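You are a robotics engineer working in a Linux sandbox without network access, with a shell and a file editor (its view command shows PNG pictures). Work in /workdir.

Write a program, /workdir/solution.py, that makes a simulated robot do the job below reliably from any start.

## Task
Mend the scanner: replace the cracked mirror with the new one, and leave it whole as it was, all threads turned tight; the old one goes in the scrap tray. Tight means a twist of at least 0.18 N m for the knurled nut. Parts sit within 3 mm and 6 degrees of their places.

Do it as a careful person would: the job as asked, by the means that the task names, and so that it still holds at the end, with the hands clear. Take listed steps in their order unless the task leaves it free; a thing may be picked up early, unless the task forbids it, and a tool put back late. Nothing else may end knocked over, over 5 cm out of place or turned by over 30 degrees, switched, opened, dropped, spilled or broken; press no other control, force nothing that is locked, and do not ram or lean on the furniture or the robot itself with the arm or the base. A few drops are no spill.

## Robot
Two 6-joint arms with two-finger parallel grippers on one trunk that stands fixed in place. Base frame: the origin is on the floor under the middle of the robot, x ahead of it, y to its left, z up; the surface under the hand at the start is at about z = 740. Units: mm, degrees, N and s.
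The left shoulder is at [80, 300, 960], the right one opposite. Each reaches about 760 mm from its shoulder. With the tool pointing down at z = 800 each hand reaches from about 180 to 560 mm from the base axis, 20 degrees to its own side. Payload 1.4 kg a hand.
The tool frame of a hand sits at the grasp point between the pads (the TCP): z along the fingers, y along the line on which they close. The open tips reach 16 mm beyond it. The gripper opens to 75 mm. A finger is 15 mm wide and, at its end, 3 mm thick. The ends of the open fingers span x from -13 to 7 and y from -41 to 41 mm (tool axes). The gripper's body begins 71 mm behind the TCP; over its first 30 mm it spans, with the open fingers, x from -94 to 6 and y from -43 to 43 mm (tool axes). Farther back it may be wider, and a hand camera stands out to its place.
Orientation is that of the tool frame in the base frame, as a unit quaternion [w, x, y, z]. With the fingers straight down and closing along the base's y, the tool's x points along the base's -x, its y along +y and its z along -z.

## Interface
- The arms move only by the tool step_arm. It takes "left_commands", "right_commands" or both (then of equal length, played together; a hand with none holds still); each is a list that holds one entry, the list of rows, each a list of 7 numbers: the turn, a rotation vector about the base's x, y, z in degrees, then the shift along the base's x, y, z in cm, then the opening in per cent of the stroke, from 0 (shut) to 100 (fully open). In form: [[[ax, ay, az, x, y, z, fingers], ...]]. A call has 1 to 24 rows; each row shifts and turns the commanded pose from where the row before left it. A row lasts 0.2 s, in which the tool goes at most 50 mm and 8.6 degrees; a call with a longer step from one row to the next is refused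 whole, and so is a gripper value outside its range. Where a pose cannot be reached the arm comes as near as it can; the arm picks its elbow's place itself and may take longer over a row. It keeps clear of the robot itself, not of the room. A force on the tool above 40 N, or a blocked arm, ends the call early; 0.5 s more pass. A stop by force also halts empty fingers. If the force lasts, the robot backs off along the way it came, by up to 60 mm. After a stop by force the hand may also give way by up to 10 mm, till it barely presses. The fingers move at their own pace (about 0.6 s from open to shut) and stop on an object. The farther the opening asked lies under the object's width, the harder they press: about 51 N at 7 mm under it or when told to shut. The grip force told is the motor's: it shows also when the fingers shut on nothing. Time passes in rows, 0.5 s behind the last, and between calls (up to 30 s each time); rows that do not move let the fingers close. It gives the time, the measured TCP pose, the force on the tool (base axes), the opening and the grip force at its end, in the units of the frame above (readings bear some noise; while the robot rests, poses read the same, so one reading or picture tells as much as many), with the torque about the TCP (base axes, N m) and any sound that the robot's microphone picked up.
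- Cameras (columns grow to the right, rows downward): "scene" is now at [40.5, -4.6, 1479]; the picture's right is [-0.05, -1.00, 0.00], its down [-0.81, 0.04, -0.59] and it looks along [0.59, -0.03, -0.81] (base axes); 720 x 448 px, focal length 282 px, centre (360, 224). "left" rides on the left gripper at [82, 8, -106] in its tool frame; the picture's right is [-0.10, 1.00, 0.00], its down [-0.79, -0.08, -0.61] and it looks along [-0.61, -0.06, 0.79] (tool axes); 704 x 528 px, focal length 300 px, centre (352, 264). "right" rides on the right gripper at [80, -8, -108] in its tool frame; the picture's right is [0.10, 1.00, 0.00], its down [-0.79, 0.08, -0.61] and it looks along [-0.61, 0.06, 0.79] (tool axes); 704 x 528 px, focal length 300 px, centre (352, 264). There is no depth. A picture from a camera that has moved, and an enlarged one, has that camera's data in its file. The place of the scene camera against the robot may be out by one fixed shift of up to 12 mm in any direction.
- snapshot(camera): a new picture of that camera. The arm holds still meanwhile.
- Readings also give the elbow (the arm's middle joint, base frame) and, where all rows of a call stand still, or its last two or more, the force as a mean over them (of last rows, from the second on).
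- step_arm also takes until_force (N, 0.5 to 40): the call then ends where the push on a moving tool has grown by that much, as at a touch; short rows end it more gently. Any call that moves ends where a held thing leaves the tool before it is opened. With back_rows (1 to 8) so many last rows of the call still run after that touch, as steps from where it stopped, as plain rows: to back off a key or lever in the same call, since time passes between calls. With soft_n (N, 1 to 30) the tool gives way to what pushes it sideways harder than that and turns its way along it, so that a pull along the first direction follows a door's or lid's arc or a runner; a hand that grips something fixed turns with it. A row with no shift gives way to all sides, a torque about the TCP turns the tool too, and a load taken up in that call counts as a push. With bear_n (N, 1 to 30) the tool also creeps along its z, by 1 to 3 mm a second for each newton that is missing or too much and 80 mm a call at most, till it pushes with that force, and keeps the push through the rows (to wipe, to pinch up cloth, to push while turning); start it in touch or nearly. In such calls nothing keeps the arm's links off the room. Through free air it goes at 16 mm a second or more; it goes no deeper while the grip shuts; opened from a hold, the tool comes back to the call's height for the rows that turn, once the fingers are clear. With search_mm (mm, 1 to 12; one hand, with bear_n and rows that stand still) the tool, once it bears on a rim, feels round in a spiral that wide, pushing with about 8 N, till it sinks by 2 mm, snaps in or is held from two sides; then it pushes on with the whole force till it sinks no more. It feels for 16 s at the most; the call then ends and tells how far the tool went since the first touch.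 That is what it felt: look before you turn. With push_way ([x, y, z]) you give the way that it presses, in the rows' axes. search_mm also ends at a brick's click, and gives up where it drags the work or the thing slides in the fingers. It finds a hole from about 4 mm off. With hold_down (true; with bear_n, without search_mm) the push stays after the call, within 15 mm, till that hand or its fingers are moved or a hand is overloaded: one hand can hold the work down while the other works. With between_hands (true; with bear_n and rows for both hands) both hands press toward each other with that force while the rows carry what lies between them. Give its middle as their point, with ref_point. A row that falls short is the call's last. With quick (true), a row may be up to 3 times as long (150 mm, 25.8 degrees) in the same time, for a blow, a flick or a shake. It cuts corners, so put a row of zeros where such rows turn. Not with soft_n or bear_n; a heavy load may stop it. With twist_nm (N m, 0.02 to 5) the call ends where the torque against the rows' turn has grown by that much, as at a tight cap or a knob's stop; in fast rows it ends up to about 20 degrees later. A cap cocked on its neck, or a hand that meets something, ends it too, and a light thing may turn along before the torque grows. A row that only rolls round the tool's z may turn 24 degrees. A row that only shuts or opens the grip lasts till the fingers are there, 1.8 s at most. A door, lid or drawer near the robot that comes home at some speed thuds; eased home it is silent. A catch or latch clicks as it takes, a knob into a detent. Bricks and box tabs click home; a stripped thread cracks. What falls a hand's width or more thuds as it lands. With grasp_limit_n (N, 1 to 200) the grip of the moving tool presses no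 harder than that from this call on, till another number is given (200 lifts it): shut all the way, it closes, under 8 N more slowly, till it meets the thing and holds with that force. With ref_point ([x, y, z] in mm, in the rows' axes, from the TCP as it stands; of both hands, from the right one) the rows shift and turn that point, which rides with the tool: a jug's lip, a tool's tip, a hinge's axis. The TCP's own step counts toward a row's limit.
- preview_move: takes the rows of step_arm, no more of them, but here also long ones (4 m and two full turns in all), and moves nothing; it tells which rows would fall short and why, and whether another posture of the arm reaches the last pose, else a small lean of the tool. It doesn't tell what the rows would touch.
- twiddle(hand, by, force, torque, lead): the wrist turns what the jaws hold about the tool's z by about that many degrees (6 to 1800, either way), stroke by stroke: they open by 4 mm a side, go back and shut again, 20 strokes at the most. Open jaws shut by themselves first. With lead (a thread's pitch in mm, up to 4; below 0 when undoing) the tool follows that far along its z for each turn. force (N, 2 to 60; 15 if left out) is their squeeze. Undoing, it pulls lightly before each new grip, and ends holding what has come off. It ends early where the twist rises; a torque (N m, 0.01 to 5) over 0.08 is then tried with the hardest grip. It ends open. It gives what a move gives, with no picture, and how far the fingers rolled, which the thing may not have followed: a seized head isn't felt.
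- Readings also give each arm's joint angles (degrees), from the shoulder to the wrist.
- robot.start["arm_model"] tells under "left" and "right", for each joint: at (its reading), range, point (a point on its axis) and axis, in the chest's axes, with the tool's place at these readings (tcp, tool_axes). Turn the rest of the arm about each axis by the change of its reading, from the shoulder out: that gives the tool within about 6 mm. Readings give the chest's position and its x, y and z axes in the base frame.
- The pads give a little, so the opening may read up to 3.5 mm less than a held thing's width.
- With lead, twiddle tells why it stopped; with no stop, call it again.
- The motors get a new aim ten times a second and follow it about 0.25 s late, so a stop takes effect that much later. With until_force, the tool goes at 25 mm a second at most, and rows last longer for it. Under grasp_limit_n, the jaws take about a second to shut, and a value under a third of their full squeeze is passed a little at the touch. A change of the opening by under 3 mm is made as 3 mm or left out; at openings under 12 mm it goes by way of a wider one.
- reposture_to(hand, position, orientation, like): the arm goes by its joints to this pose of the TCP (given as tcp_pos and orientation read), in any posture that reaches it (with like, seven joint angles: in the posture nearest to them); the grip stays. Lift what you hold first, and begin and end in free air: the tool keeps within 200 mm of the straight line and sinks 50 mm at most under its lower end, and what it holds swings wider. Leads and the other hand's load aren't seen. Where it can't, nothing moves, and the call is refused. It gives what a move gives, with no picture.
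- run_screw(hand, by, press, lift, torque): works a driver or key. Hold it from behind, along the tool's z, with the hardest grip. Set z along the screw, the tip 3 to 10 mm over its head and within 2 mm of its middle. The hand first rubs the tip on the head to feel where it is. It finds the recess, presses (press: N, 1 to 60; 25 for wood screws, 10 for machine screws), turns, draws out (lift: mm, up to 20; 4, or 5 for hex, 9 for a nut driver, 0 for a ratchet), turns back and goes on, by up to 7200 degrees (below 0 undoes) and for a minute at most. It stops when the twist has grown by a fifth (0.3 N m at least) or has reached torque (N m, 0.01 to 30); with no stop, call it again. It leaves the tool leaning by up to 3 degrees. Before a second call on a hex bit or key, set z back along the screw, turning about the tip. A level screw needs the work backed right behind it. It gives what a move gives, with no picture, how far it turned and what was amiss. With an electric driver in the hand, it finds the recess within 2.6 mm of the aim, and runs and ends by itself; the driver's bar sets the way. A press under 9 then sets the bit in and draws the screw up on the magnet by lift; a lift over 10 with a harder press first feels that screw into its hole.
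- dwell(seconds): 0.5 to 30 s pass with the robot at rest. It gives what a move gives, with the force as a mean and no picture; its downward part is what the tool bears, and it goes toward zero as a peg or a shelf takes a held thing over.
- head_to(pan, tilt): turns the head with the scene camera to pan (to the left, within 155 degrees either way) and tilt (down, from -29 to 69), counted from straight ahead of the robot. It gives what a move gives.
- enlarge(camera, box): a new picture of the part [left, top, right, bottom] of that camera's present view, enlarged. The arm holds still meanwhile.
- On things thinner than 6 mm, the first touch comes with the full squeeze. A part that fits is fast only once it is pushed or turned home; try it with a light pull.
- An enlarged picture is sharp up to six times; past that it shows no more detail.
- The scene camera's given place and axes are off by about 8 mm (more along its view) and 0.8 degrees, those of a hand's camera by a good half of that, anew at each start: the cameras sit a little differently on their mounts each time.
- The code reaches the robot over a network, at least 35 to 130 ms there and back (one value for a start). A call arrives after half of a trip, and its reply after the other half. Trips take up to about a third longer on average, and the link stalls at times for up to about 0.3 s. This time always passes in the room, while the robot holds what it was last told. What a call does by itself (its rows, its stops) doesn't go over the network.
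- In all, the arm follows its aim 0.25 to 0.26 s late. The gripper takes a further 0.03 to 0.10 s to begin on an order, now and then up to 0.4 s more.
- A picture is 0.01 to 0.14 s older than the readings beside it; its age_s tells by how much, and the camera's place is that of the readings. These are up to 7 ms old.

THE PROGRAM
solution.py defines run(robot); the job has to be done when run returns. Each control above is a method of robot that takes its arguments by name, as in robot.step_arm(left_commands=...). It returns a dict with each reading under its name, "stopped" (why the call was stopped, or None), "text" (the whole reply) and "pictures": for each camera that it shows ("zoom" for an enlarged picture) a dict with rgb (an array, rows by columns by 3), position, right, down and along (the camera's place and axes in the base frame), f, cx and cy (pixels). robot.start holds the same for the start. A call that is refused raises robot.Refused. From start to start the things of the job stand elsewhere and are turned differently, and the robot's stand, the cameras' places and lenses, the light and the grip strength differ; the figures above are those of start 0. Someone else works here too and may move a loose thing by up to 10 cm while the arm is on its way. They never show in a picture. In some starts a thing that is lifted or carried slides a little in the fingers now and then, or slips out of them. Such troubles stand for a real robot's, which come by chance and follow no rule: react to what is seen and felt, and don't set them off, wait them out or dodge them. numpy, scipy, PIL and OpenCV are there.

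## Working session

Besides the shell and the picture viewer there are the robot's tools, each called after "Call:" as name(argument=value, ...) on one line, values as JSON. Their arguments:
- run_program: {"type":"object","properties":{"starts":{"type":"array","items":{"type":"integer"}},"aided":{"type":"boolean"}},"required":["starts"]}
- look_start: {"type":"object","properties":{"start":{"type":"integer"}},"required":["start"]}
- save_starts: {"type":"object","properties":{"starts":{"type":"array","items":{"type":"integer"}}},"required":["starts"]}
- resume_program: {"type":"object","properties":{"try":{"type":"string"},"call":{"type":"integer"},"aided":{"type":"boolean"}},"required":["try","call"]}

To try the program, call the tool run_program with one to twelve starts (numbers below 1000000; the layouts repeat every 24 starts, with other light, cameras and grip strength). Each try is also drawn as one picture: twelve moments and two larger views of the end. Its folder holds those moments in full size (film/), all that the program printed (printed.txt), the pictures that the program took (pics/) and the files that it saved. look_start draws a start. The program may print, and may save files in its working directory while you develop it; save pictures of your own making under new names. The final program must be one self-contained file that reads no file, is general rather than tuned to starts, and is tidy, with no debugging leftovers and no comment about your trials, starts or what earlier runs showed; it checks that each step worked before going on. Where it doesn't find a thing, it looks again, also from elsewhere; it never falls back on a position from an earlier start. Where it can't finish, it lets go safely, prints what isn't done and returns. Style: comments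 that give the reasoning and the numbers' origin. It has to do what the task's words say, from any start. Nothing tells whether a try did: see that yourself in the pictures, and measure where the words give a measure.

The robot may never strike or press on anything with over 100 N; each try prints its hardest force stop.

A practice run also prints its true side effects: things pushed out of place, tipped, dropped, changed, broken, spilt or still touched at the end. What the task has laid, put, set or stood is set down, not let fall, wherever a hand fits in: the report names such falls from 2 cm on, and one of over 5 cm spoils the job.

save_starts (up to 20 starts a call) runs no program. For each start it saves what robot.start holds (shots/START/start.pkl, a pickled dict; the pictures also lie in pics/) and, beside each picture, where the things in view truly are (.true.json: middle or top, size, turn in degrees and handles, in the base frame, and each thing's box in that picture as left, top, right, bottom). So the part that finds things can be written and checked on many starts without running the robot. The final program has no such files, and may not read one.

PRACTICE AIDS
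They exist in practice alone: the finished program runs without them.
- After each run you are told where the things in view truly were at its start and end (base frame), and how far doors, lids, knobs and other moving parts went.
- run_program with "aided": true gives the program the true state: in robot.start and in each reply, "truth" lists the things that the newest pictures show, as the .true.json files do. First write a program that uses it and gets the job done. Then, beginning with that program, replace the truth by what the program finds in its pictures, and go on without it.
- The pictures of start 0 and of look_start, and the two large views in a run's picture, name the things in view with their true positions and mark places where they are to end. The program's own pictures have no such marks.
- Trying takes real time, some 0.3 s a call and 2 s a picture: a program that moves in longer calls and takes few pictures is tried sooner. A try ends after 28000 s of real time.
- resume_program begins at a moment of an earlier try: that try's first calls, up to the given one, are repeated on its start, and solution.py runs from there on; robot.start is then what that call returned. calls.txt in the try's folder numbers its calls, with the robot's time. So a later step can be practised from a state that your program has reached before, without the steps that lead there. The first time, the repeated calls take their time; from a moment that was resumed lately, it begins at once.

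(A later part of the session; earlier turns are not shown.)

```bash
cd /workdir && sed -n 1381,1822p solution.py
```

```text
            yield upright(*p)

    def plan(self, part, goal, turns):
        """Arm, lean, the hand's yaw against the part's, and the pose at which to put the part down:
        the goal, or else a place on the table from which a new grip, or the other arm, reaches it.
        With no goal, any free place will do. The last value tells whether that ends the move."""
        start = self.place(part)
        here = self.preferred(self.merits(part, start))
        enough = min(0, here.max() - 0.01)   # where it stands, a tight grip is better than none
        if part.tipped or enough < -0.5:
            return self.rescue(part)
        here = np.where(here > enough, np.maximum(here, 0.01), here)
        if goal is not None:
            there = self.merits(part, goal)
            merit, i, lean, yaw, turn = common_grip(here, there, turns)
            if merit > 0:
                return self.arms[i], lean, yaw, goal @ upright(0, 0, 0, turn), True
        for _, spot in zip(range(12), self.spots(part, *[start] + [goal] * (goal is not None))):
            between, options = self.merits(part, spot), []
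            for turn in YAWS:
                merit, i, lean, yaw, _ = common_grip(here, between, (turn,))
                if goal is not None:
                    merit = min(merit, common_grip(np.roll(between, -turn // 10, 2), there, turns)[0])
                options.append((merit, i, lean, yaw, turn))
            merit, i, lean, yaw, turn = max(options)
            if merit > 0:
                return self.arms[i], lean, yaw, spot @ upright(0, 0, 0, turn), goal is None
        return self.rescue(part)

    def rescue(self, part):
        """As plan, with no place chosen yet, for a part that has fallen over or into a corner. It is
        taken with the hand leant one way, to be put down with the hand leant the other way. The table
        leaves room for 40 degrees each; from there the part topples upright, or is taken again."""
        T, options = self.place(part), []
        blocks = self.blocks(part, min(TABLE, T[2, 3]))
        yaws = (0, 180) if part.tipped and len(part.turns) <= 2 else YAWS
        for arm, lean, yaw in product(self.arms, range(-55, 56, 5), yaws):
            G = part.grip(T, yaw, lean)
            room = way_room(arm, part, G)
            if room > 0.3:
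                room = min(room, *(hand_room(P, part.width + PLAY, blocks) for P in (G, part.clear_of(G))))
                closed = apply(inv(T) @ G, fingers(part.width + 4))
                if room > 0.1 and min(solid.distance(closed) for solid in part.model) > 1:
                    tilt = max(abs(lean_of(inv(T @ part.lie) @ G)) - 40, 0)
                    cost = tilt + 60 * max(1 - room, 0) - 2 * min(room, 3) + 8 * (arm is not self.busy)
                    options.append((cost, arm, lean, yaw))
        if not options:
            raise Trouble(f"no hand can get at the {part.name}")
        return *min(options, key=lambda option: option[0])[1:], None, False

    # ---- taking and putting

    def descend(self, arm, G, heights, mm=10):
        """Down in stages, each of which also takes out what friction has left of the last."""
        for height in heights:
            self.go(arm, raised(G, height), mm=mm, until_force=22 if mm <= 4 else None)

    def pick(self, arm, part, lean, yaw):
        """Take a part that has just been looked at, and lift it clear of its guides."""
        planned, arm.opening = self.place(part), part.width + PLAY
        self.travel(arm, part.clear_of(part.grip(planned, yaw, lean)))
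        if part.on == "scanner" and not self.sight_body(arm):
            raise Trouble("the scanner isn't seen")
        self.expect(part, planned)
        self.go(arm, part.clear_of(part.grip(self.place(part), yaw, lean)), mm=20)
        if not (self.sight(arm, part) if part.on == "table" else self.sight_body(arm)):
            raise Trouble(f"the {part.name} isn't seen")
        self.expect(part, planned)
        G = part.grip(self.place(part), yaw, lean)
        arm.settle(part.clear_of(G), 0.8)
        for share in (0.2, 0):
            self.go(arm, part.clear_of(G, share), mm=8)
        arm.settle(G, 0.7)
        arm.grip(part.width - SQUEEZE)
        self.lift(arm, part, G)

    def expect(self, part, planned):
        """A grip that was planned for another place has to be planned anew."""
        if norm(gap(planned, self.place(part))[[0, 1, 5]]) > 12:
            raise Trouble(f"the {part.name} has been moved")

    def lift(self, arm, part, G):
        """Raise a gripped part. If the scanner rises with it, it is still fast, and is put back."""
        if not self.holds(arm, part):
            raise Trouble(f"the fingers have missed the {part.name}")
        seat = part.T if part.on == "scanner" else None
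        part.T, part.on = inv(G) @ self.place(part), arm
        self.go(arm, raised(G, 10), mm=4)
        if seat is not None:
            found = self.fit_body(arm)
            if found is None or (arm.camera @ found.T @ seat)[2, 3] - DECK - seat[2, 3] > 4:
                self.go(arm, G, mm=4)
                self.release(arm, part, "scanner", seat)
                raise Trouble(f"the {part.name} doesn't seem to come away from the scanner")
            for height in np.arange(part.guide + 10, 16, -15)[::-1]:
                self.go(arm, raised(G, height), mm=5)
        self.sight_held(arm, part)

    def release(self, arm, part, on, T):
        """Let go of a part that has come to stand at T, and draw the hand clear of it."""
        part.on, part.T = on, T
        arm.grip(part.width + PLAY)
        self.go(arm, part.clear_of(arm.tool), mm=10)

    def fits(self, arm, part, T, least):
        """Whether the hand has room to put its load at T, and to rise again, which takes less."""
        G, blocks = T @ inv(part.T), self.blocks(floor=apply(T, part.points)[:, 2].min() - 2)
        rising = arm_room(arm, over(G, self.hang(arm))) + 2
        return min(arm_room(arm, G), rising, hand_room(G, part.width + PLAY, blocks)) > least

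    def check_spot(self, arm, part, T):
        """Something may have been put there since the head looked."""
        table = TableMap(arm.picture(), arm.camera, T[:3, 3])
        hidden = table.shadow(apply(self.place(part), part.points), 12) | ~table.seen
        taken = table.shadow(cylinder(part.radius + 12, 0, 0) + [*T[:2, 3], TABLE]) & ~hidden & ~table.bare
        if taken.sum() > 25:
            self.map.bare &= ~taken
            raise Trouble(f"the place for the {part.name} is taken")

    def set_down(self, arm, part, T, in_tray=False):
        """Lower a held part at T till it bears on the table or in the tray, and only then let go."""
        self.travel(arm, T @ inv(part.T))
        self.sight_held(arm, part)
        if in_tray:
            if not (self.sight(arm, self.tray) or self.find(arm, self.tray)):
                raise Trouble("the scrap tray is lost")
            T = upright(*self.tray.T[:2, 3], T[2, 3], yaw_of(T))
            self.travel(arm, T @ inv(part.T))
        else:
            self.check_spot(arm, part, T)
        if not self.fits(arm, part, T, 0.3):
            raise Trouble(f"the hand has no room to put the {part.name} down")
        self.descend(arm, T @ inv(part.T), [20, 10], 15)
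        arm.sink(10, 4)
        if abs(self.place(part)[2, 3] - T[2, 3]) > 8:
            raise Trouble(f"the {part.name} meets something over the table")
        self.release(arm, part, "table", levelled(self.place(part)))
        part.astray = part.tipped or not self.sight(arm, part)

    def park(self, arm, part):
        """Put a held part on any free place that this grip reaches, as nearly upright as the hand can lean."""
        best = lean_of(inv(part.T @ part.lie))
        leans = sorted([best, *range(-70, 71, 5)], key=lambda lean: abs(wrap(lean - best)))
        spots = [spot[:3, 3] for spot in islice(self.spots(part, self.place(part)), 20)]
        for lean, p, roll in product(leans, spots, (0, 35, -35, 70, -70, 95, -95)):
            G = tool_pose(p, bearing(arm, p) + roll, lean)
            points = apply(G @ part.T, part.points)
            G = pose(p - [*points.mean(0)[:2], points[:, 2].min()]) @ G
            if (self.fits(arm, part, G @ part.T, 0.8) and way_room(arm, part, G) > 0.8
                    and route(arm, G, self.blocks(), self.hang(arm))):
                return self.set_down(arm, part, G @ part.T)
        raise Trouble(f"no place is free for the {part.name}")

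    def recover(self):
        """After a mishap: empty the hand, gently, and get it clear of the work."""
        arm = self.busy
        arm.take(self.robot.dwell(seconds=0.5))
        part = self.load(arm)
        if part is not None and self.holds(arm, part):
            return self.park(arm, part)
        if part is not None:
            part.on, part.T, part.astray = "table", self.place(part), True
        arm.grip(max(arm.opening, (arm.width if part is None else part.width) + 6))
        self.go(arm, eased(arm, over(arm.tool, 18)), mm=8)

    def withdraw(self):
        """Leave the table with empty hands. A part for which no place is found is lowered where it is."""
        for _ in range(3):
            with suppress(Trouble, self.robot.Refused):
                self.recover()
                return self.stand_aside(self.busy)
        if self.load(self.busy) is not None:
            self.busy.sink(self.place(self.load(self.busy))[2, 3] - TABLE, 4)
        self.busy.grip(min(self.busy.width + PLAY, 75))
        self.busy.move(over(self.busy.tool, 60), mm=8)

    def insert(self, arm, part, seat, rest=0.0):
        """Lower a held part till it is 'rest' above its seat (a pose in the scanner's frame). It and
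        the scanner are measured from the same place, so the errors of arm and camera cancel."""
        def goal():
            return self.survey.body() @ seat @ inv(part.T)

        def height():
            return arm.tool[2, 3] - goal()[2, 3] - rest

        self.travel(arm, goal())
        for hop in HOPS:
            for _ in range(2):
                if not self.sight_held(arm, part):
                    raise Trouble(f"the {part.name} isn't seen in the fingers")
                if not self.sight_body(arm):
                    raise Trouble("the scanner isn't seen")
                # Fingers that hold it too low do no harm, if the part is then within 2 mm of its rest.
                if not self.fits(arm, part, raised(self.survey.body() @ seat, rest + 2), 0.3):
                    raise Trouble(f"the hand has no room to fit the {part.name}")
                if norm(gap(arm.tool, goal())[[0, 1, 5]]) > 8:
                    self.travel(arm, goal())
                    continue
                self.descend(arm, goal(), [part.guide + 12], 12)
            aim = pose((*hop, 0)) @ goal()
            arm.settle(raised(aim, part.guide + 12), 0.5)
            self.descend(arm, aim, [part.guide + 7, part.guide + 3], 5)
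            # The pushing arm yields unseen by a millimetre or more, so a part that is home reads under 0.
            for push, feel, near in ((5, False, 0.8), (9, False, 0.8), (9, True, 0.8), (9, True, 2)):
                if feel:
                    arm.feel_in()
                arm.sink(height(), push)
                if height() < near:
                    return self.release(arm, part, "scanner", raised(seat, rest))
                # It is on top of a guide. Rubbed round there, the laser head would tip and wedge on one stud.
                if height() + rest > 9:
                    break
            self.go(arm, raised(goal(), part.guide + 12), mm=5)
        raise Trouble(f"the {part.name} won't go into its seat")

    def check_seat(self, arm, part):
        """Look whether a part sits well within the task's 3 mm and 6 degrees of where it was put.
        One view may err, so it is only taken to be wrong when two agree on that."""
        meant, wrong = part.T, []
        for _ in chain([None], self.viewpoints(arm, apply(self.place(part), (0, 0, part.height / 2)))):
            T = self.sight_seated(arm, part, [0.8, 0.8, 2, 1.5, 1.5, 8], lifts=(0, 4)) if self.sight_body(arm) else None
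            if T is None:
                continue
            miss = gap(meant, T)
            if norm(miss[:2]) < 2.2 and miss[2] < 1.8 and tilt_of(T) < 3 and (abs(miss[5]) < 3 or part is not self.new):
                return
            wrong.append(miss)
            if len(wrong) == 2:
                part.T = moved(meant, np.mean(wrong, 0))
                raise Trouble(f"the {part.name} doesn't sit right")
        part.astray = True
        raise Trouble(f"the {part.name} isn't seen in its seat")

    def locate(self, part):
        """Look at a part before taking it, and search for it if it isn't there."""
        if part.astray or not self.find(self.busy, part):
            if part.on == "scanner" and not part.astray:
                raise Trouble("the scanner is lost")
            self.hunt(part)

    def bring(self, part, goal=None):
        """Move a part to "tray", to its "seat", or with no goal to any free place on the table."""
        for _ in range(10):
            self.locate(part)
            if goal is None and part.on == "table" and not part.tipped and self.free(part, part.T[None, :3, 3])[0]:
                return
            T = {None: None, "tray": raised(self.tray.T, 4), "seat": self.survey.body() @ part.seat}[goal]
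            body = self.survey.body()
            arm, lean, yaw, T, last = self.plan(part, T, part.turns if goal == "seat" else YAWS)
            if arm is not self.busy:
                self.employ(arm)
                continue
            self.pick(arm, part, lean, yaw)
            if T is None:
                self.park(arm, part)
            elif last and goal == "seat":
                self.insert(arm, part, inv(body) @ T, THREAD * (part in self.nuts))
                self.check_seat(arm, part)
            else:
                self.set_down(arm, part, T, last and goal == "tray")
            if last and not part.astray:
                return
        raise Trouble(f"the {part.name} can't be brought to its place")

    # ---- the nuts

    def nut_pose(self, nut, lean, yaw):
        return pinching(apply(self.place(nut), (0, 0, nut.pinch)), yaw, lean)

    def straddle(self, arm, nut, lean, yaw):
        """Look at the scanner from over a nut, and set the open fingers round the nut."""
        planned, arm.opening = self.place(nut), nut.width + PLAY
        self.travel(arm, self.nut_pose(nut, lean, yaw))
        if not self.sight_body(arm):
            raise Trouble("the scanner isn't seen")
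        self.expect(nut, planned)
        arm.settle(raised(self.nut_pose(nut, lean, yaw), 24), 0.8)
        self.descend(arm, self.nut_pose(nut, lean, yaw), [0], 8)

    def reach_nut(self, nut, loosen):
        """Bring the hand that turns a nut best to it. Gives the arm, its lean and the ends of a stroke."""
        self.employ(max(self.arms, key=lambda arm: np.diff(self.sweep(arm, nut)[1:]) * (1 + (arm is self.busy))))
        arm = self.busy
        if not self.find(arm, nut):
            raise Trouble("the scanner is lost")
        lean, low, high = self.sweep(arm, nut)
        if high - low < 20:
            raise Trouble("no hand can turn the nut")
        first, last = (low, high) if loosen else (high, low)
        self.straddle(arm, nut, lean, first)
        return arm, lean, first, last

    def swing(self, arm, nut, lean, last, opening, step, **options):
        """Set the fingers' opening, then turn the hand about the nut to the yaw 'last'."""
        middle = bearing(arm, arm.tool[:3, 3])
        first = middle + wrap(yaw_of(arm.tool) - middle)
        # Only the wrist's roll is light enough to turn by 'step' a row; the other joints get 4 degrees.
        path = [posture(arm.base, self.nut_pose(nut, lean, yaw))[0][:5] for yaw in np.linspace(first, last, 12)]
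        rows = max(abs(last - first) / step, abs(np.diff(path, axis=0)).max(1).sum() / 4)
        yaws = np.linspace(first, last, 1 + int(np.clip(np.ceil(rows), 1, 20)))[1:]
        steps = [np.zeros(6)] * 2 + arm.steps_along([self.nut_pose(nut, lean, yaw) for yaw in yaws], 100, 25)
        done = arm.play(steps, [opening] * len(steps), quick=True, **options)
        return done, abs(middle + wrap(yaw_of(arm.tool) - middle) - first)

    def rise_of(self, arm, nut, lean, yaw):
        """Look how far a nut stands above its seat, to within 1.5 mm. That also keeps the strokes true to
        the stud. If too little of the scanner shows from so close, the hand looks from higher up instead."""
        if not self.sight_body(arm):
            self.straddle(arm, nut, lean, yaw)
            return None
        T = self.sight_seated(arm, nut, [0.2, 0.2, 3, 0.3, 0.3, 0.1], lifts=range(-4, 5, 2))
        return None if T is None else T[2, 3] - nut.seat[2, 3]

    def unscrew(self, nut):
        """Turn a nut up its thread stroke by stroke, and one turn more. The first stroke grips hardest,
        to break it loose; after that a lighter grip doesn't drag the scanner along."""
        arm, lean, first, last = self.reach_nut(nut, True)
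        turns = nut.T[2, 3] - nut.seat[2, 3]
        for stroke in range(int(12 * 360 / abs(last - first))):
            arm.settle(self.nut_pose(nut, lean, first), 0.8, 2)
            _, angle = self.swing(arm, nut, lean, last, nut.width - (7.5 if stroke == 0 else 4.5), 16)
            turns += angle / 360
            nut.T = raised(nut.seat, min(turns, THREAD))
            self.swing(arm, nut, lean, first, nut.width + PLAY, 23)
            if stroke % 3 == 0 or turns > THREAD + 1:
                rise = self.rise_of(arm, nut, lean, first)
                if rise is not None and rise < min(turns, THREAD) - 1.8:   # the fingers have slipped on it
                    turns = max(rise, 0)
                if turns > THREAD + 1:
                    return self.go(arm, eased(arm, raised(arm.tool, 24)), mm=10)
        raise Trouble("a nut won't come off")

    def screw(self, nut):
        """Run a nut down with a light grip, till the twist rises and the nut is seen to be at its seat."""
        arm, lean, first, last = self.reach_nut(nut, False)
        turns = THREAD - (nut.T[2, 3] - nut.seat[2, 3])
        for stroke in range(int(12 * 360 / abs(last - first))):
            arm.settle(self.nut_pose(nut, lean, first), 0.8, 2)
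            free, angle = self.swing(arm, nut, lean, last, nut.width - 2.5, 16, twist_nm=0.15)
            turns += angle / 360
            nut.T = raised(nut.seat, max(THREAD - turns, 0))
            self.swing(arm, nut, lean, first, nut.width + PLAY, 23)
            if stroke % 3 == 2 or not free or turns > THREAD + 1.5:
                rise = self.rise_of(arm, nut, lean, first)
                if rise is not None and rise > max(THREAD - turns, 0) + 1.5:
                    turns = max(THREAD - rise, 0)
                elif turns > THREAD - 1.5 and not free or turns > THREAD + 1.5:
                    break
        else:
            raise Trouble("a nut won't run down")
        nut.T = nut.seat
        self.tighten(arm, nut, lean, first, last)

    def tighten(self, arm, nut, lean, first, last):
        """With the hardest grip, since a lighter one slips on the knurl. The torque stop discounts the
        joints' friction but leaves nothing to read, so the last degrees are turned step by step. The
        readings scatter by 0.04 N m, so three are averaged. Even this grip may slip a little short of
        the aim; a nut that is snug by then gets one more stroke with a fresh grip."""
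        best = 0.0
        for _ in range(20):
            arm.settle(self.nut_pose(nut, lean, first), 0.6)
            arm.grip(0)
            free, angle = self.swing(arm, nut, lean, first - min(30, (first - last) / 2), 0, 2, twist_nm=SNUG)
            twists = [0.0] * 3
            while not free and np.mean(twists[-3:]) < TIGHT and len(twists) < 15:
                angle += 2
                step = gap(*(arm.reading_for(self.nut_pose(nut, lean, first - a)) for a in (angle - 2, angle)))
                arm.play([step, np.zeros(6)])
                twists.append(arm.torque[2])
            self.swing(arm, nut, lean, first, nut.width + PLAY, 8)
            self.rise_of(arm, nut, lean, first)
            was_snug, best = best > SNUG, max(best, np.convolve(twists, np.ones(3) / 3).max())
            if was_snug or best >= TIGHT:
                print(f"A nut is tight: the twist read {best:.2f} N m.")
                return self.go(arm, eased(arm, raised(arm.tool, 24)), mm=10)
        raise Trouble("a nut won't tighten")

    def take_nut_off(self, nut):
        if nut.astray:
            self.locate(nut)
        if nut.on == "scanner":
            self.unscrew(nut)
        self.bring(nut)

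    def put_nut_on(self, nut):
        if nut.astray:
            self.locate(nut)
        if nut.on != "scanner" or nut.T[2, 3] - nut.seat[2, 3] > THREAD + 1.8:
            self.bring(nut, "seat")
        self.screw(nut)

    # ---- all of it

    def note_facing(self):
        """The body looks alike from both sides; the cracked mirror shows which way the new one must face."""
        for _ in self.viewpoints(self.busy, self.survey.body()[:3, 3]):
            T = self.sight_seated(self.busy, self.old, [1, 1, 1, 0.3, 0.3, 10], turns=range(0, 360, 30)) \
                if self.sight_body(self.busy) else None
            if T is not None:
                square = 90 * round(yaw_of(T) / 90)
                self.old.T = self.new.seat = upright(0, 0, 0, square if abs(yaw_of(T) - square) < 10 else yaw_of(T))
                return
        raise Trouble("the cracked mirror isn't seen")

    def scrap(self):
        """If the mirror has slipped into the tray where no hand gets at it again, it may stay there."""
        try:
            self.bring(self.old, "tray")
        except Trouble:
            inside = abs((inv(self.tray.T) @ self.place(self.old))[:3, 3]) < (62, 52, 10)   # within its walls
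            if self.old.astray or self.old.on != "table" or not inside.all():
                raise

    def steps(self):
        stack = [self.head, self.window, self.shield]
        steps = [("find the things", self.overview)]
        steps += [("take a nut off", self.take_nut_off, nut) for nut in self.nuts]
        steps += [(f"take the {part.name} off", self.bring, part) for part in stack]
        steps += [("see which way the mirror faces", self.note_facing),
                  ("put the cracked mirror in the scrap tray", self.scrap)]
        steps += [(f"fit the {part.name}", self.bring, part, "seat") for part in [self.new] + stack[::-1]]
        return steps + [("put a nut on and turn it tight", self.put_nut_on, nut) for nut in self.nuts[::-1]]


def run(robot):
    """Every step starts from what is known of the parts, so one that has failed is simply begun again:
    eight times at most, or twice if that means searching the whole table."""
    job = Job(robot)
    steps, mishaps = job.steps(), 0
    while steps and mishaps < 8:
        name, action, *arguments = steps[0]
        try:
            if mishaps:
                job.recover()
            action(*arguments)
        except (Trouble, robot.Refused, ValueError, cv2.error) as trouble:   # the last two: a useless picture
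            print(f"While trying to {name}: {trouble}.")
            mishaps += 4 if isinstance(trouble, Lost) else 1
        else:
            steps, mishaps = steps[1:], 0
    job.withdraw()
    print(f"Not done: {'; '.join(step[0] for step in steps)}." if steps else "The scanner is mended.")
```

Call:
run_program(starts=[216,217,218,219,220,221,222,223,224,225,226,227])

```text
start 216: the program ran to its end; ended at 1381 s after 808 calls; force stops 0; side effects: none; picture: runs/056_start216/film.png
truly, at the start (base frame, mm): scanner body middle [504.0, -289.0, 800.0], turned -83.0 degrees; mirror middle [650.0, -280.0, 764.0], turned 129.0 degrees; light shield middle [504.0, -289.0, 795.0], turned -83.0 degrees; scanner window middle [504.0, -289.0, 812.0], turned -83.0 degrees; laser head middle [504.0, -289.0, 854.0], turned -83.0 degrees; knurled nut middle [498.0, -238.0, 854.0], turned -83.0 degrees; knurled nut middle [510.0, -341.0, 854.0], turned -83.0 degrees; cracked mirror middle [504.0, -289.0, 810.0], turned -83.0 degrees; scan scrap top [562.0, -99.0, 744.0], turned -106.0 degrees; scrap tray middle [562.0, -99.0, 755.0], turned -106.0 degrees
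truly, at the end (base frame, mm): scanner body middle [504.0, -290.0, 800.0], turned -83.0 degrees; mirror middle [503.0, -290.0, 810.0], turned -83.0 degrees; light shield middle [503.0, -290.0, 795.0], turned -83.0 degrees; scanner window middle [503.0, -289.0, 812.0], turned -83.0 degrees; laser head middle [503.0, -289.0, 854.0], turned -83.0 degrees; knurled nut middle [497.0, -238.0, 854.0], turned -44.0 degrees; knurled nut middle [510.0, -341.0, 854.0], turned -40.0 degrees; cracked mirror middle [565.0, -94.0, 768.0], turned 74.0 degrees; scan scrap top [562.0, -99.0, 744.0], turned -106.0 degrees
A nut is tight: the twist read 0.39 N m.
A nut is tight: the twist read 0.37 N m.
The scanner is mended.

start 217: the program ran to its end; ended at 1511 s after 901 calls; force stops 0; side effects: none; picture: runs/056_start217/film.png
truly, at the start (base frame, mm): scanner body middle [495.0, -231.0, 800.0], turned -82.0 degrees; mirror middle [653.0, -197.0, 764.0], turned -175.0 degrees; light shield middle [495.0, -231.0, 795.0], turned -82.0 degrees; scanner window middle [495.0, -231.0, 812.0], turned -82.0 degrees; laser head middle [495.0, -231.0, 854.0], turned -82.0 degrees; knurled nut middle [487.0, -179.0, 854.0], turned -82.0 degrees; knurled nut middle [502.0, -282.0, 854.0], turned -82.0 degrees; cracked mirror middle [495.0, -231.0, 810.0], turned -82.0 degrees; scan scrap top [526.0, -19.0, 744.0], turned 65.0 degrees; scrap tray middle [526.0, -19.0, 755.0], turned 65.0 degrees
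truly, at the end (base frame, mm): scanner body middle [494.0, -231.0, 800.0], turned -82.0 degrees; mirror middle [494.0, -231.0, 810.0], turned -82.0 degrees; light shield middle [493.0, -231.0, 795.0], turned -83.0 degrees; scanner window middle [494.0, -231.0, 812.0], turned -82.0 degrees; laser head middle [494.0, -231.0, 854.0], turned -82.0 degrees; knurled nut middle [487.0, -179.0, 854.0], turned -54.0 degrees; knurled nut middle [501.0, -282.0, 854.0], turned -42.0 degrees; cracked mirror middle [528.0, -17.0, 768.0], turned 65.0 degrees; scan scrap top [526.0, -19.0, 744.0], turned 65.0 degrees
While trying to fit the laser head: the laser head doesn't sit right.
A nut is tight: the twist read 0.39 N m.
A nut is tight: the twist read 0.36 N m.
The scanner is mended.

start 218: the program ran to its end; ended at 1516 s after 865 calls; force stops 0; side effects: none; picture: runs/056_start218/film.png
truly, at the start (base frame, mm): scanner body middle [450.0, -145.0, 800.0], turned -102.0 degrees; mirror middle [603.0, -217.0, 764.0], turned 120.0 degrees; light shield middle [450.0, -145.0, 795.0], turned -102.0 degrees; scanner window middle [450.0, -145.0, 812.0], turned -102.0 degrees; laser head middle [450.0, -145.0, 854.0], turned -102.0 degrees; knurled nut middle [461.0, -94.0, 854.0], turned -102.0 degrees; knurled nut middle [439.0, -196.0, 854.0], turned -102.0 degrees; cracked mirror middle [450.0, -145.0, 810.0], turned -102.0 degrees; scan scrap top [499.0, 52.0, 744.0], turned -57.0 degrees; scrap tray middle [499.0, 52.0, 755.0], turned -57.0 degrees
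truly, at the end (base frame, mm): scanner body middle [450.0, -144.0, 800.0], turned -102.0 degrees; mirror middle [450.0, -144.0, 810.0], turned -102.0 degrees; light shield middle [449.0, -144.0, 795.0], turned -102.0 degrees; scanner window middle [449.0, -144.0, 812.0], turned -103.0 degrees; laser head middle [449.0, -144.0, 854.0], turned -102.0 degrees; knurled nut middle [460.0, -93.0, 854.0], turned -61.0 degrees; knurled nut middle [439.0, -195.0, 854.0], turned -65.0 degrees; cracked mirror middle [503.0, 53.0, 768.0], turned -86.0 degrees; scan scrap top [499.0, 52.0, 744.0], turned -57.0 degrees
While trying to fit the window: the window has been moved.
A nut is tight: the twist read 0.40 N m.
A nut is tight: the twist read 0.38 N m.
The scanner is mended.

start 219: the program ran to its end; ended at 1501 s after 867 calls; force stops 0; side effects: none; picture: runs/056_start219/film.png
truly, at the start (base frame, mm): scanner body middle [537.0, -282.0, 800.0], turned -125.0 degrees; mirror middle [575.0, -426.0, 764.0], turned 16.0 degrees; light shield middle [536.0, -282.0, 795.0], turned -125.0 degrees; scanner window middle [536.0, -282.0, 812.0], turned -125.0 degrees; laser head middle [536.0, -282.0, 854.0], turned -125.0 degrees; knurled nut middle [566.0, -239.0, 854.0], turned -125.0 degrees; knurled nut middle [507.0, -325.0, 854.0], turned -125.0 degrees; cracked mirror middle [536.0, -282.0, 810.0], turned -125.0 degrees; scan scrap top [511.0, 47.0, 744.0], turned -86.0 degrees; scrap tray middle [511.0, 47.0, 755.0], turned -86.0 degrees
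truly, at the end (base frame, mm): scanner body middle [536.0, -282.0, 800.0], turned -125.0 degrees; mirror middle [537.0, -282.0, 810.0], turned -125.0 degrees; light shield middle [537.0, -283.0, 795.0], turned -125.0 degrees; scanner window middle [536.0, -282.0, 812.0], turned -125.0 degrees; laser head middle [536.0, -282.0, 854.0], turned -125.0 degrees; knurled nut middle [566.0, -239.0, 854.0], turned -24.0 degrees; knurled nut middle [507.0, -325.0, 854.0], turned -88.0 degrees; cracked mirror middle [514.0, 50.0, 768.0], turned -34.0 degrees; scan scrap top [511.0, 47.0, 744.0], turned -86.0 degrees
A nut is tight: the twist read 0.37 N m.
A nut is tight: the twist read 0.37 N m.
The scanner is mended.

start 220: the program ran to its end; ended at 1542 s after 893 calls; force stops 0; side effects: none; picture: runs/056_start220/film.png
truly, at the start (base frame, mm): scanner body middle [461.0, -65.0, 800.0], turned -95.0 degrees; mirror middle [575.0, -60.0, 764.0], turned -149.0 degrees; light shield middle [461.0, -65.0, 795.0], turned -95.0 degrees; scanner window middle [461.0, -65.0, 812.0], turned -95.0 degrees; laser head middle [461.0, -65.0, 854.0], turned -95.0 degrees; knurled nut middle [465.0, -14.0, 854.0], turned -95.0 degrees; knurled nut middle [456.0, -117.0, 854.0], turned -95.0 degrees; cracked mirror middle [461.0, -65.0, 810.0], turned -95.0 degrees; scan scrap top [552.0, 259.0, 744.0], turned -91.0 degrees; scrap tray middle [552.0, 259.0, 755.0], turned -91.0 degrees
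truly, at the end (base frame, mm): scanner body middle [460.0, -65.0, 800.0], turned -95.0 degrees; mirror middle [460.0, -65.0, 810.0], turned -95.0 degrees; light shield middle [461.0, -65.0, 795.0], turned -96.0 degrees; scanner window middle [460.0, -65.0, 812.0], turned -97.0 degrees; laser head middle [460.0, -65.0, 854.0], turned -96.0 degrees; knurled nut middle [465.0, -13.0, 854.0], turned -98.0 degrees; knurled nut middle [455.0, -117.0, 854.0], turned -56.0 degrees; cracked mirror middle [550.0, 259.0, 768.0], turned 89.0 degrees; scan scrap top [552.0, 259.0, 744.0], turned -91.0 degrees
A nut is tight: the twist read 0.38 N m.
A nut is tight: the twist read 0.36 N m.
The scanner is mended.

start 221: the program ran to its end; ended at 1949 s after 1062 calls; force stops 0; side effects: none; picture: runs/056_start221/film.png
truly, at the start (base frame, mm): scanner body middle [487.0, 30.0, 800.0], turned -178.0 degrees; mirror middle [520.0, -178.0, 764.0], turned 131.0 degrees; light shield middle [487.0, 30.0, 795.0], turned -178.0 degrees; scanner window middle [487.0, 30.0, 812.0], turned -178.0 degrees; laser head middle [487.0, 30.0, 854.0], turned -178.0 degrees; knurled nut middle [539.0, 32.0, 854.0], turned -178.0 degrees; knurled nut middle [435.0, 29.0, 854.0], turned -178.0 degrees; cracked mirror middle [487.0, 30.0, 810.0], turned -178.0 degrees; scan scrap top [607.0, 251.0, 744.0], turned -64.0 degrees; scrap tray middle [607.0, 251.0, 755.0], turned -64.0 degrees
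truly, at the end (base frame, mm): scanner body middle [486.0, 29.0, 800.0], turned -179.0 degrees; mirror middle [486.0, 29.0, 810.0], turned -179.0 degrees; light shield middle [487.0, 28.0, 795.0], turned -178.0 degrees; scanner window middle [487.0, 28.0, 812.0], turned -179.0 degrees; laser head middle [487.0, 29.0, 854.0], turned -179.0 degrees; knurled nut middle [538.0, 30.0, 854.0], turned -123.0 degrees; knurled nut middle [434.0, 28.0, 854.0], turned 175.0 degrees; cracked mirror middle [615.0, 251.0, 768.0], turned -85.0 degrees; scan scrap top [607.0, 251.0, 744.0], turned -64.0 degrees
While trying to fit the laser head: the laser head has been moved.
A nut is tight: the twist read 0.36 N m.
A nut is tight: the twist read 0.38 N m.
The scanner is mended.

start 222: the program ran to its end; ended at 1423 s after 807 calls; force stops 0; side effects: none; picture: runs/056_start222/film.png
truly, at the start (base frame, mm): scanner body middle [464.0, -395.0, 800.0], turned -168.0 degrees; mirror middle [430.0, -524.0, 764.0], turned 161.0 degrees; light shield middle [464.0, -395.0, 795.0], turned -168.0 degrees; scanner window middle [464.0, -395.0, 812.0], turned -168.0 degrees; laser head middle [464.0, -395.0, 854.0], turned -168.0 degrees; knurled nut middle [514.0, -385.0, 854.0], turned -168.0 degrees; knurled nut middle [413.0, -406.0, 854.0], turned -168.0 degrees; cracked mirror middle [464.0, -395.0, 810.0], turned -168.0 degrees; scan scrap top [429.0, -161.0, 744.0], turned -65.0 degrees
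truly, at the end (base frame, mm): scanner body middle [464.0, -396.0, 800.0], turned -168.0 degrees; mirror middle [463.0, -396.0, 810.0], turned -168.0 degrees; light shield middle [463.0, -397.0, 795.0], turned -168.0 degrees; scanner window middle [463.0, -395.0, 812.0], turned -168.0 degrees; laser head middle [464.0, -395.0, 854.0], turned -168.0 degrees; knurled nut middle [514.0, -385.0, 854.0], turned -17.0 degrees; knurled nut middle [413.0, -407.0, 854.0], turned -136.0 degrees; cracked mirror middle [429.0, -162.0, 768.0], turned 116.0 degrees; scan scrap top [429.0, -161.0, 744.0], turned -65.0 degrees
While trying to fit the laser head: the laser head has been moved.
A nut is tight: the twist read 0.39 N m.
A nut is tight: the twist read 0.37 N m.
The scanner is mended.

start 223: the program ran to its end; ended at 1738 s after 958 calls; force stops 0; side effects: none; picture: runs/056_start223/film.png
truly, at the start (base frame, mm): scanner body middle [488.0, -70.0, 800.0], turned -22.0 degrees; mirror middle [474.0, -222.0, 764.0], turned -27.0 degrees; light shield middle [488.0, -70.0, 795.0], turned -22.0 degrees; scanner window middle [488.0, -70.0, 812.0], turned -22.0 degrees; laser head middle [488.0, -70.0, 854.0], turned -22.0 degrees; knurled nut middle [440.0, -50.0, 854.0], turned -22.0 degrees; knurled nut middle [536.0, -89.0, 854.0], turned -22.0 degrees; scan scrap top [538.0, 96.0, 744.0], turned -81.0 degrees; scrap tray middle [538.0, 96.0, 755.0], turned -81.0 degrees
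truly, at the end (base frame, mm): scanner body middle [488.0, -71.0, 800.0], turned -23.0 degrees; mirror middle [488.0, -71.0, 810.0], turned -23.0 degrees; light shield middle [489.0, -72.0, 795.0], turned -24.0 degrees; scanner window middle [488.0, -72.0, 812.0], turned -23.0 degrees; laser head middle [489.0, -71.0, 854.0], turned -23.0 degrees; knurled nut middle [441.0, -51.0, 854.0], turned 13.0 degrees; knurled nut middle [536.0, -92.0, 854.0], turned 70.0 degrees; cracked mirror middle [546.0, 100.0, 768.0], turned -49.0 degrees; scan scrap top [538.0, 95.0, 744.0], turned -81.0 degrees
A nut is tight: the twist read 0.39 N m.
A nut is tight: the twist read 0.39 N m.
The scanner is mended.

start 224: the program ran to its end; ended at 1518 s after 892 calls; force stops 0; side effects: none; picture: runs/056_start224/film.png
truly, at the start (base frame, mm): scanner body middle [467.0, -108.0, 800.0], turned -25.0 degrees; mirror middle [439.0, -379.0, 764.0], turned -60.0 degrees; light shield middle [467.0, -108.0, 795.0], turned -25.0 degrees; scanner window middle [467.0, -108.0, 812.0], turned -25.0 degrees; laser head middle [467.0, -108.0, 854.0], turned -25.0 degrees; knurled nut middle [420.0, -86.0, 854.0], turned -25.0 degrees; knurled nut middle [514.0, -130.0, 854.0], turned -25.0 degrees; cracked mirror middle [467.0, -108.0, 810.0], turned -25.0 degrees; scan scrap top [427.0, 132.0, 744.0], turned -120.0 degrees; scrap tray middle [427.0, 132.0, 755.0], turned -120.0 degrees
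truly, at the end (base frame, mm): scanner body middle [468.0, -111.0, 800.0], turned -28.0 degrees; mirror middle [468.0, -111.0, 810.0], turned -28.0 degrees; light shield middle [467.0, -112.0, 795.0], turned -28.0 degrees; scanner window middle [467.0, -111.0, 812.0], turned -26.0 degrees; laser head middle [467.0, -111.0, 854.0], turned -28.0 degrees; knurled nut middle [422.0, -86.0, 854.0], turned 14.0 degrees; knurled nut middle [514.0, -135.0, 854.0], turned -29.0 degrees; cracked mirror middle [429.0, 137.0, 768.0], turned -19.0 degrees; scan scrap top [427.0, 132.0, 744.0], turned -120.0 degrees
While trying to fit the laser head: the laser head has been moved.
While trying to fit the laser head: the right hand was stopped: stopped in row 5 (right hand): the held thing left the tool; the commanded pose is now the measured one.
A nut is tight: the twist read 0.40 N m.
A nut is tight: the twist read 0.37 N m.
The scanner is mended.

start 225: the program ran to its end; ended at 1335 s after 783 calls; force stops 0; side effects: none; picture: runs/056_start225/film.png
truly, at the start (base frame, mm): scanner body middle [382.0, -205.0, 800.0], turned -58.0 degrees; mirror middle [575.0, -216.0, 764.0], turned 86.0 degrees; light shield middle [382.0, -205.0, 795.0], turned -58.0 degrees; scanner window middle [382.0, -205.0, 812.0], turned -58.0 degrees; laser head middle [382.0, -205.0, 854.0], turned -58.0 degrees; knurled nut middle [355.0, -160.0, 854.0], turned -58.0 degrees; knurled nut middle [410.0, -249.0, 854.0], turned -58.0 degrees; cracked mirror middle [382.0, -205.0, 810.0], turned -58.0 degrees; scan scrap top [478.0, -15.0, 744.0], turned -112.0 degrees; scrap tray middle [478.0, -15.0, 755.0], turned -112.0 degrees
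truly, at the end (base frame, mm): scanner body middle [382.0, -205.0, 800.0], turned -58.0 degrees; mirror middle [382.0, -205.0, 810.0], turned -58.0 degrees; light shield middle [381.0, -206.0, 795.0], turned -59.0 degrees; laser head middle [382.0, -206.0, 854.0], turned -58.0 degrees; knurled nut middle [355.0, -161.0, 854.0], turned -16.0 degrees; knurled nut middle [410.0, -249.0, 854.0], turned -21.0 degrees; cracked mirror middle [478.0, -13.0, 768.0], turned 69.0 degrees; scan scrap top [478.0, -15.0, 744.0], turned -112.0 degrees
A nut is tight: the twist read 0.36 N m.
A nut is tight: the twist read 0.40 N m.
The scanner is mended.

start 226: the program ran to its end; ended at 1449 s after 853 calls; force stops 0; side effects: none; picture: runs/056_start226/film.png
truly, at the start (base frame, mm): scanner body middle [377.0, -111.0, 800.0], turned -137.0 degrees; mirror middle [583.0, -148.0, 764.0], turned -54.0 degrees; light shield middle [377.0, -111.0, 795.0], turned -137.0 degrees; scanner window middle [377.0, -111.0, 812.0], turned -137.0 degrees; laser head middle [377.0, -111.0, 854.0], turned -137.0 degrees; knurled nut middle [415.0, -75.0, 854.0], turned -137.0 degrees; knurled nut middle [339.0, -146.0, 854.0], turned -137.0 degrees; cracked mirror middle [377.0, -111.0, 810.0], turned -137.0 degrees; scan scrap top [458.0, 92.0, 744.0], turned 104.0 degrees; scrap tray middle [458.0, 92.0, 755.0], turned 104.0 degrees
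truly, at the end (base frame, mm): scanner body middle [377.0, -110.0, 800.0], turned -137.0 degrees; mirror middle [377.0, -110.0, 810.0], turned -137.0 degrees; light shield middle [376.0, -110.0, 795.0], turned -136.0 degrees; scanner window middle [377.0, -111.0, 812.0], turned -137.0 degrees; laser head middle [377.0, -110.0, 854.0], turned -137.0 degrees; knurled nut middle [416.0, -75.0, 854.0], turned -96.0 degrees; knurled nut middle [339.0, -146.0, 854.0], turned -104.0 degrees; cracked mirror middle [456.0, 89.0, 768.0], turned 164.0 degrees; scan scrap top [458.0, 91.0, 744.0], turned 104.0 degrees
A nut is tight: the twist read 0.41 N m.
A nut is tight: the twist read 0.40 N m.
The scanner is mended.

start 227: the program ran to its end; ended at 1325 s after 779 calls; force stops 0; side effects: none; picture: runs/056_start227/film.png
truly, at the start (base frame, mm): scanner body middle [506.0, -284.0, 800.0], turned -119.0 degrees; mirror middle [342.0, -141.0, 764.0], turned -120.0 degrees; light shield middle [506.0, -284.0, 795.0], turned -119.0 degrees; scanner window middle [506.0, -284.0, 812.0], turned -119.0 degrees; laser head middle [506.0, -284.0, 854.0], turned -119.0 degrees; knurled nut middle [531.0, -238.0, 854.0], turned -119.0 degrees; knurled nut middle [480.0, -329.0, 854.0], turned -119.0 degrees; cracked mirror middle [506.0, -284.0, 810.0], turned -119.0 degrees; scan scrap top [516.0, 6.0, 744.0], turned 2.0 degrees; scrap tray middle [516.0, 6.0, 755.0], turned 2.0 degrees
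truly, at the end (base frame, mm): scanner body middle [505.0, -283.0, 800.0], turned -120.0 degrees; mirror middle [505.0, -283.0, 810.0], turned -119.0 degrees; light shield middle [505.0, -284.0, 795.0], turned -120.0 degrees; scanner window middle [505.0, -283.0, 812.0], turned -109.0 degrees; laser head middle [505.0, -283.0, 854.0], turned -120.0 degrees; knurled nut middle [531.0, -238.0, 854.0], turned -81.0 degrees; knurled nut middle [479.0, -328.0, 854.0], turned -86.0 degrees; cracked mirror middle [517.0, 8.0, 768.0], turned 2.0 degrees; scan scrap top [516.0, 6.0, 744.0], turned 2.0 degrees
While trying to fit the window: the window has been moved.
A nut is tight: the twist read 0.39 N m.
A nut is tight: the twist read 0.38 N m.
The scanner is mended.
```

```bash
cd /workdir; ls runs/056_start224
```

```text
calls.txt
film
film.png
pics
printed.txt
solution.py
```

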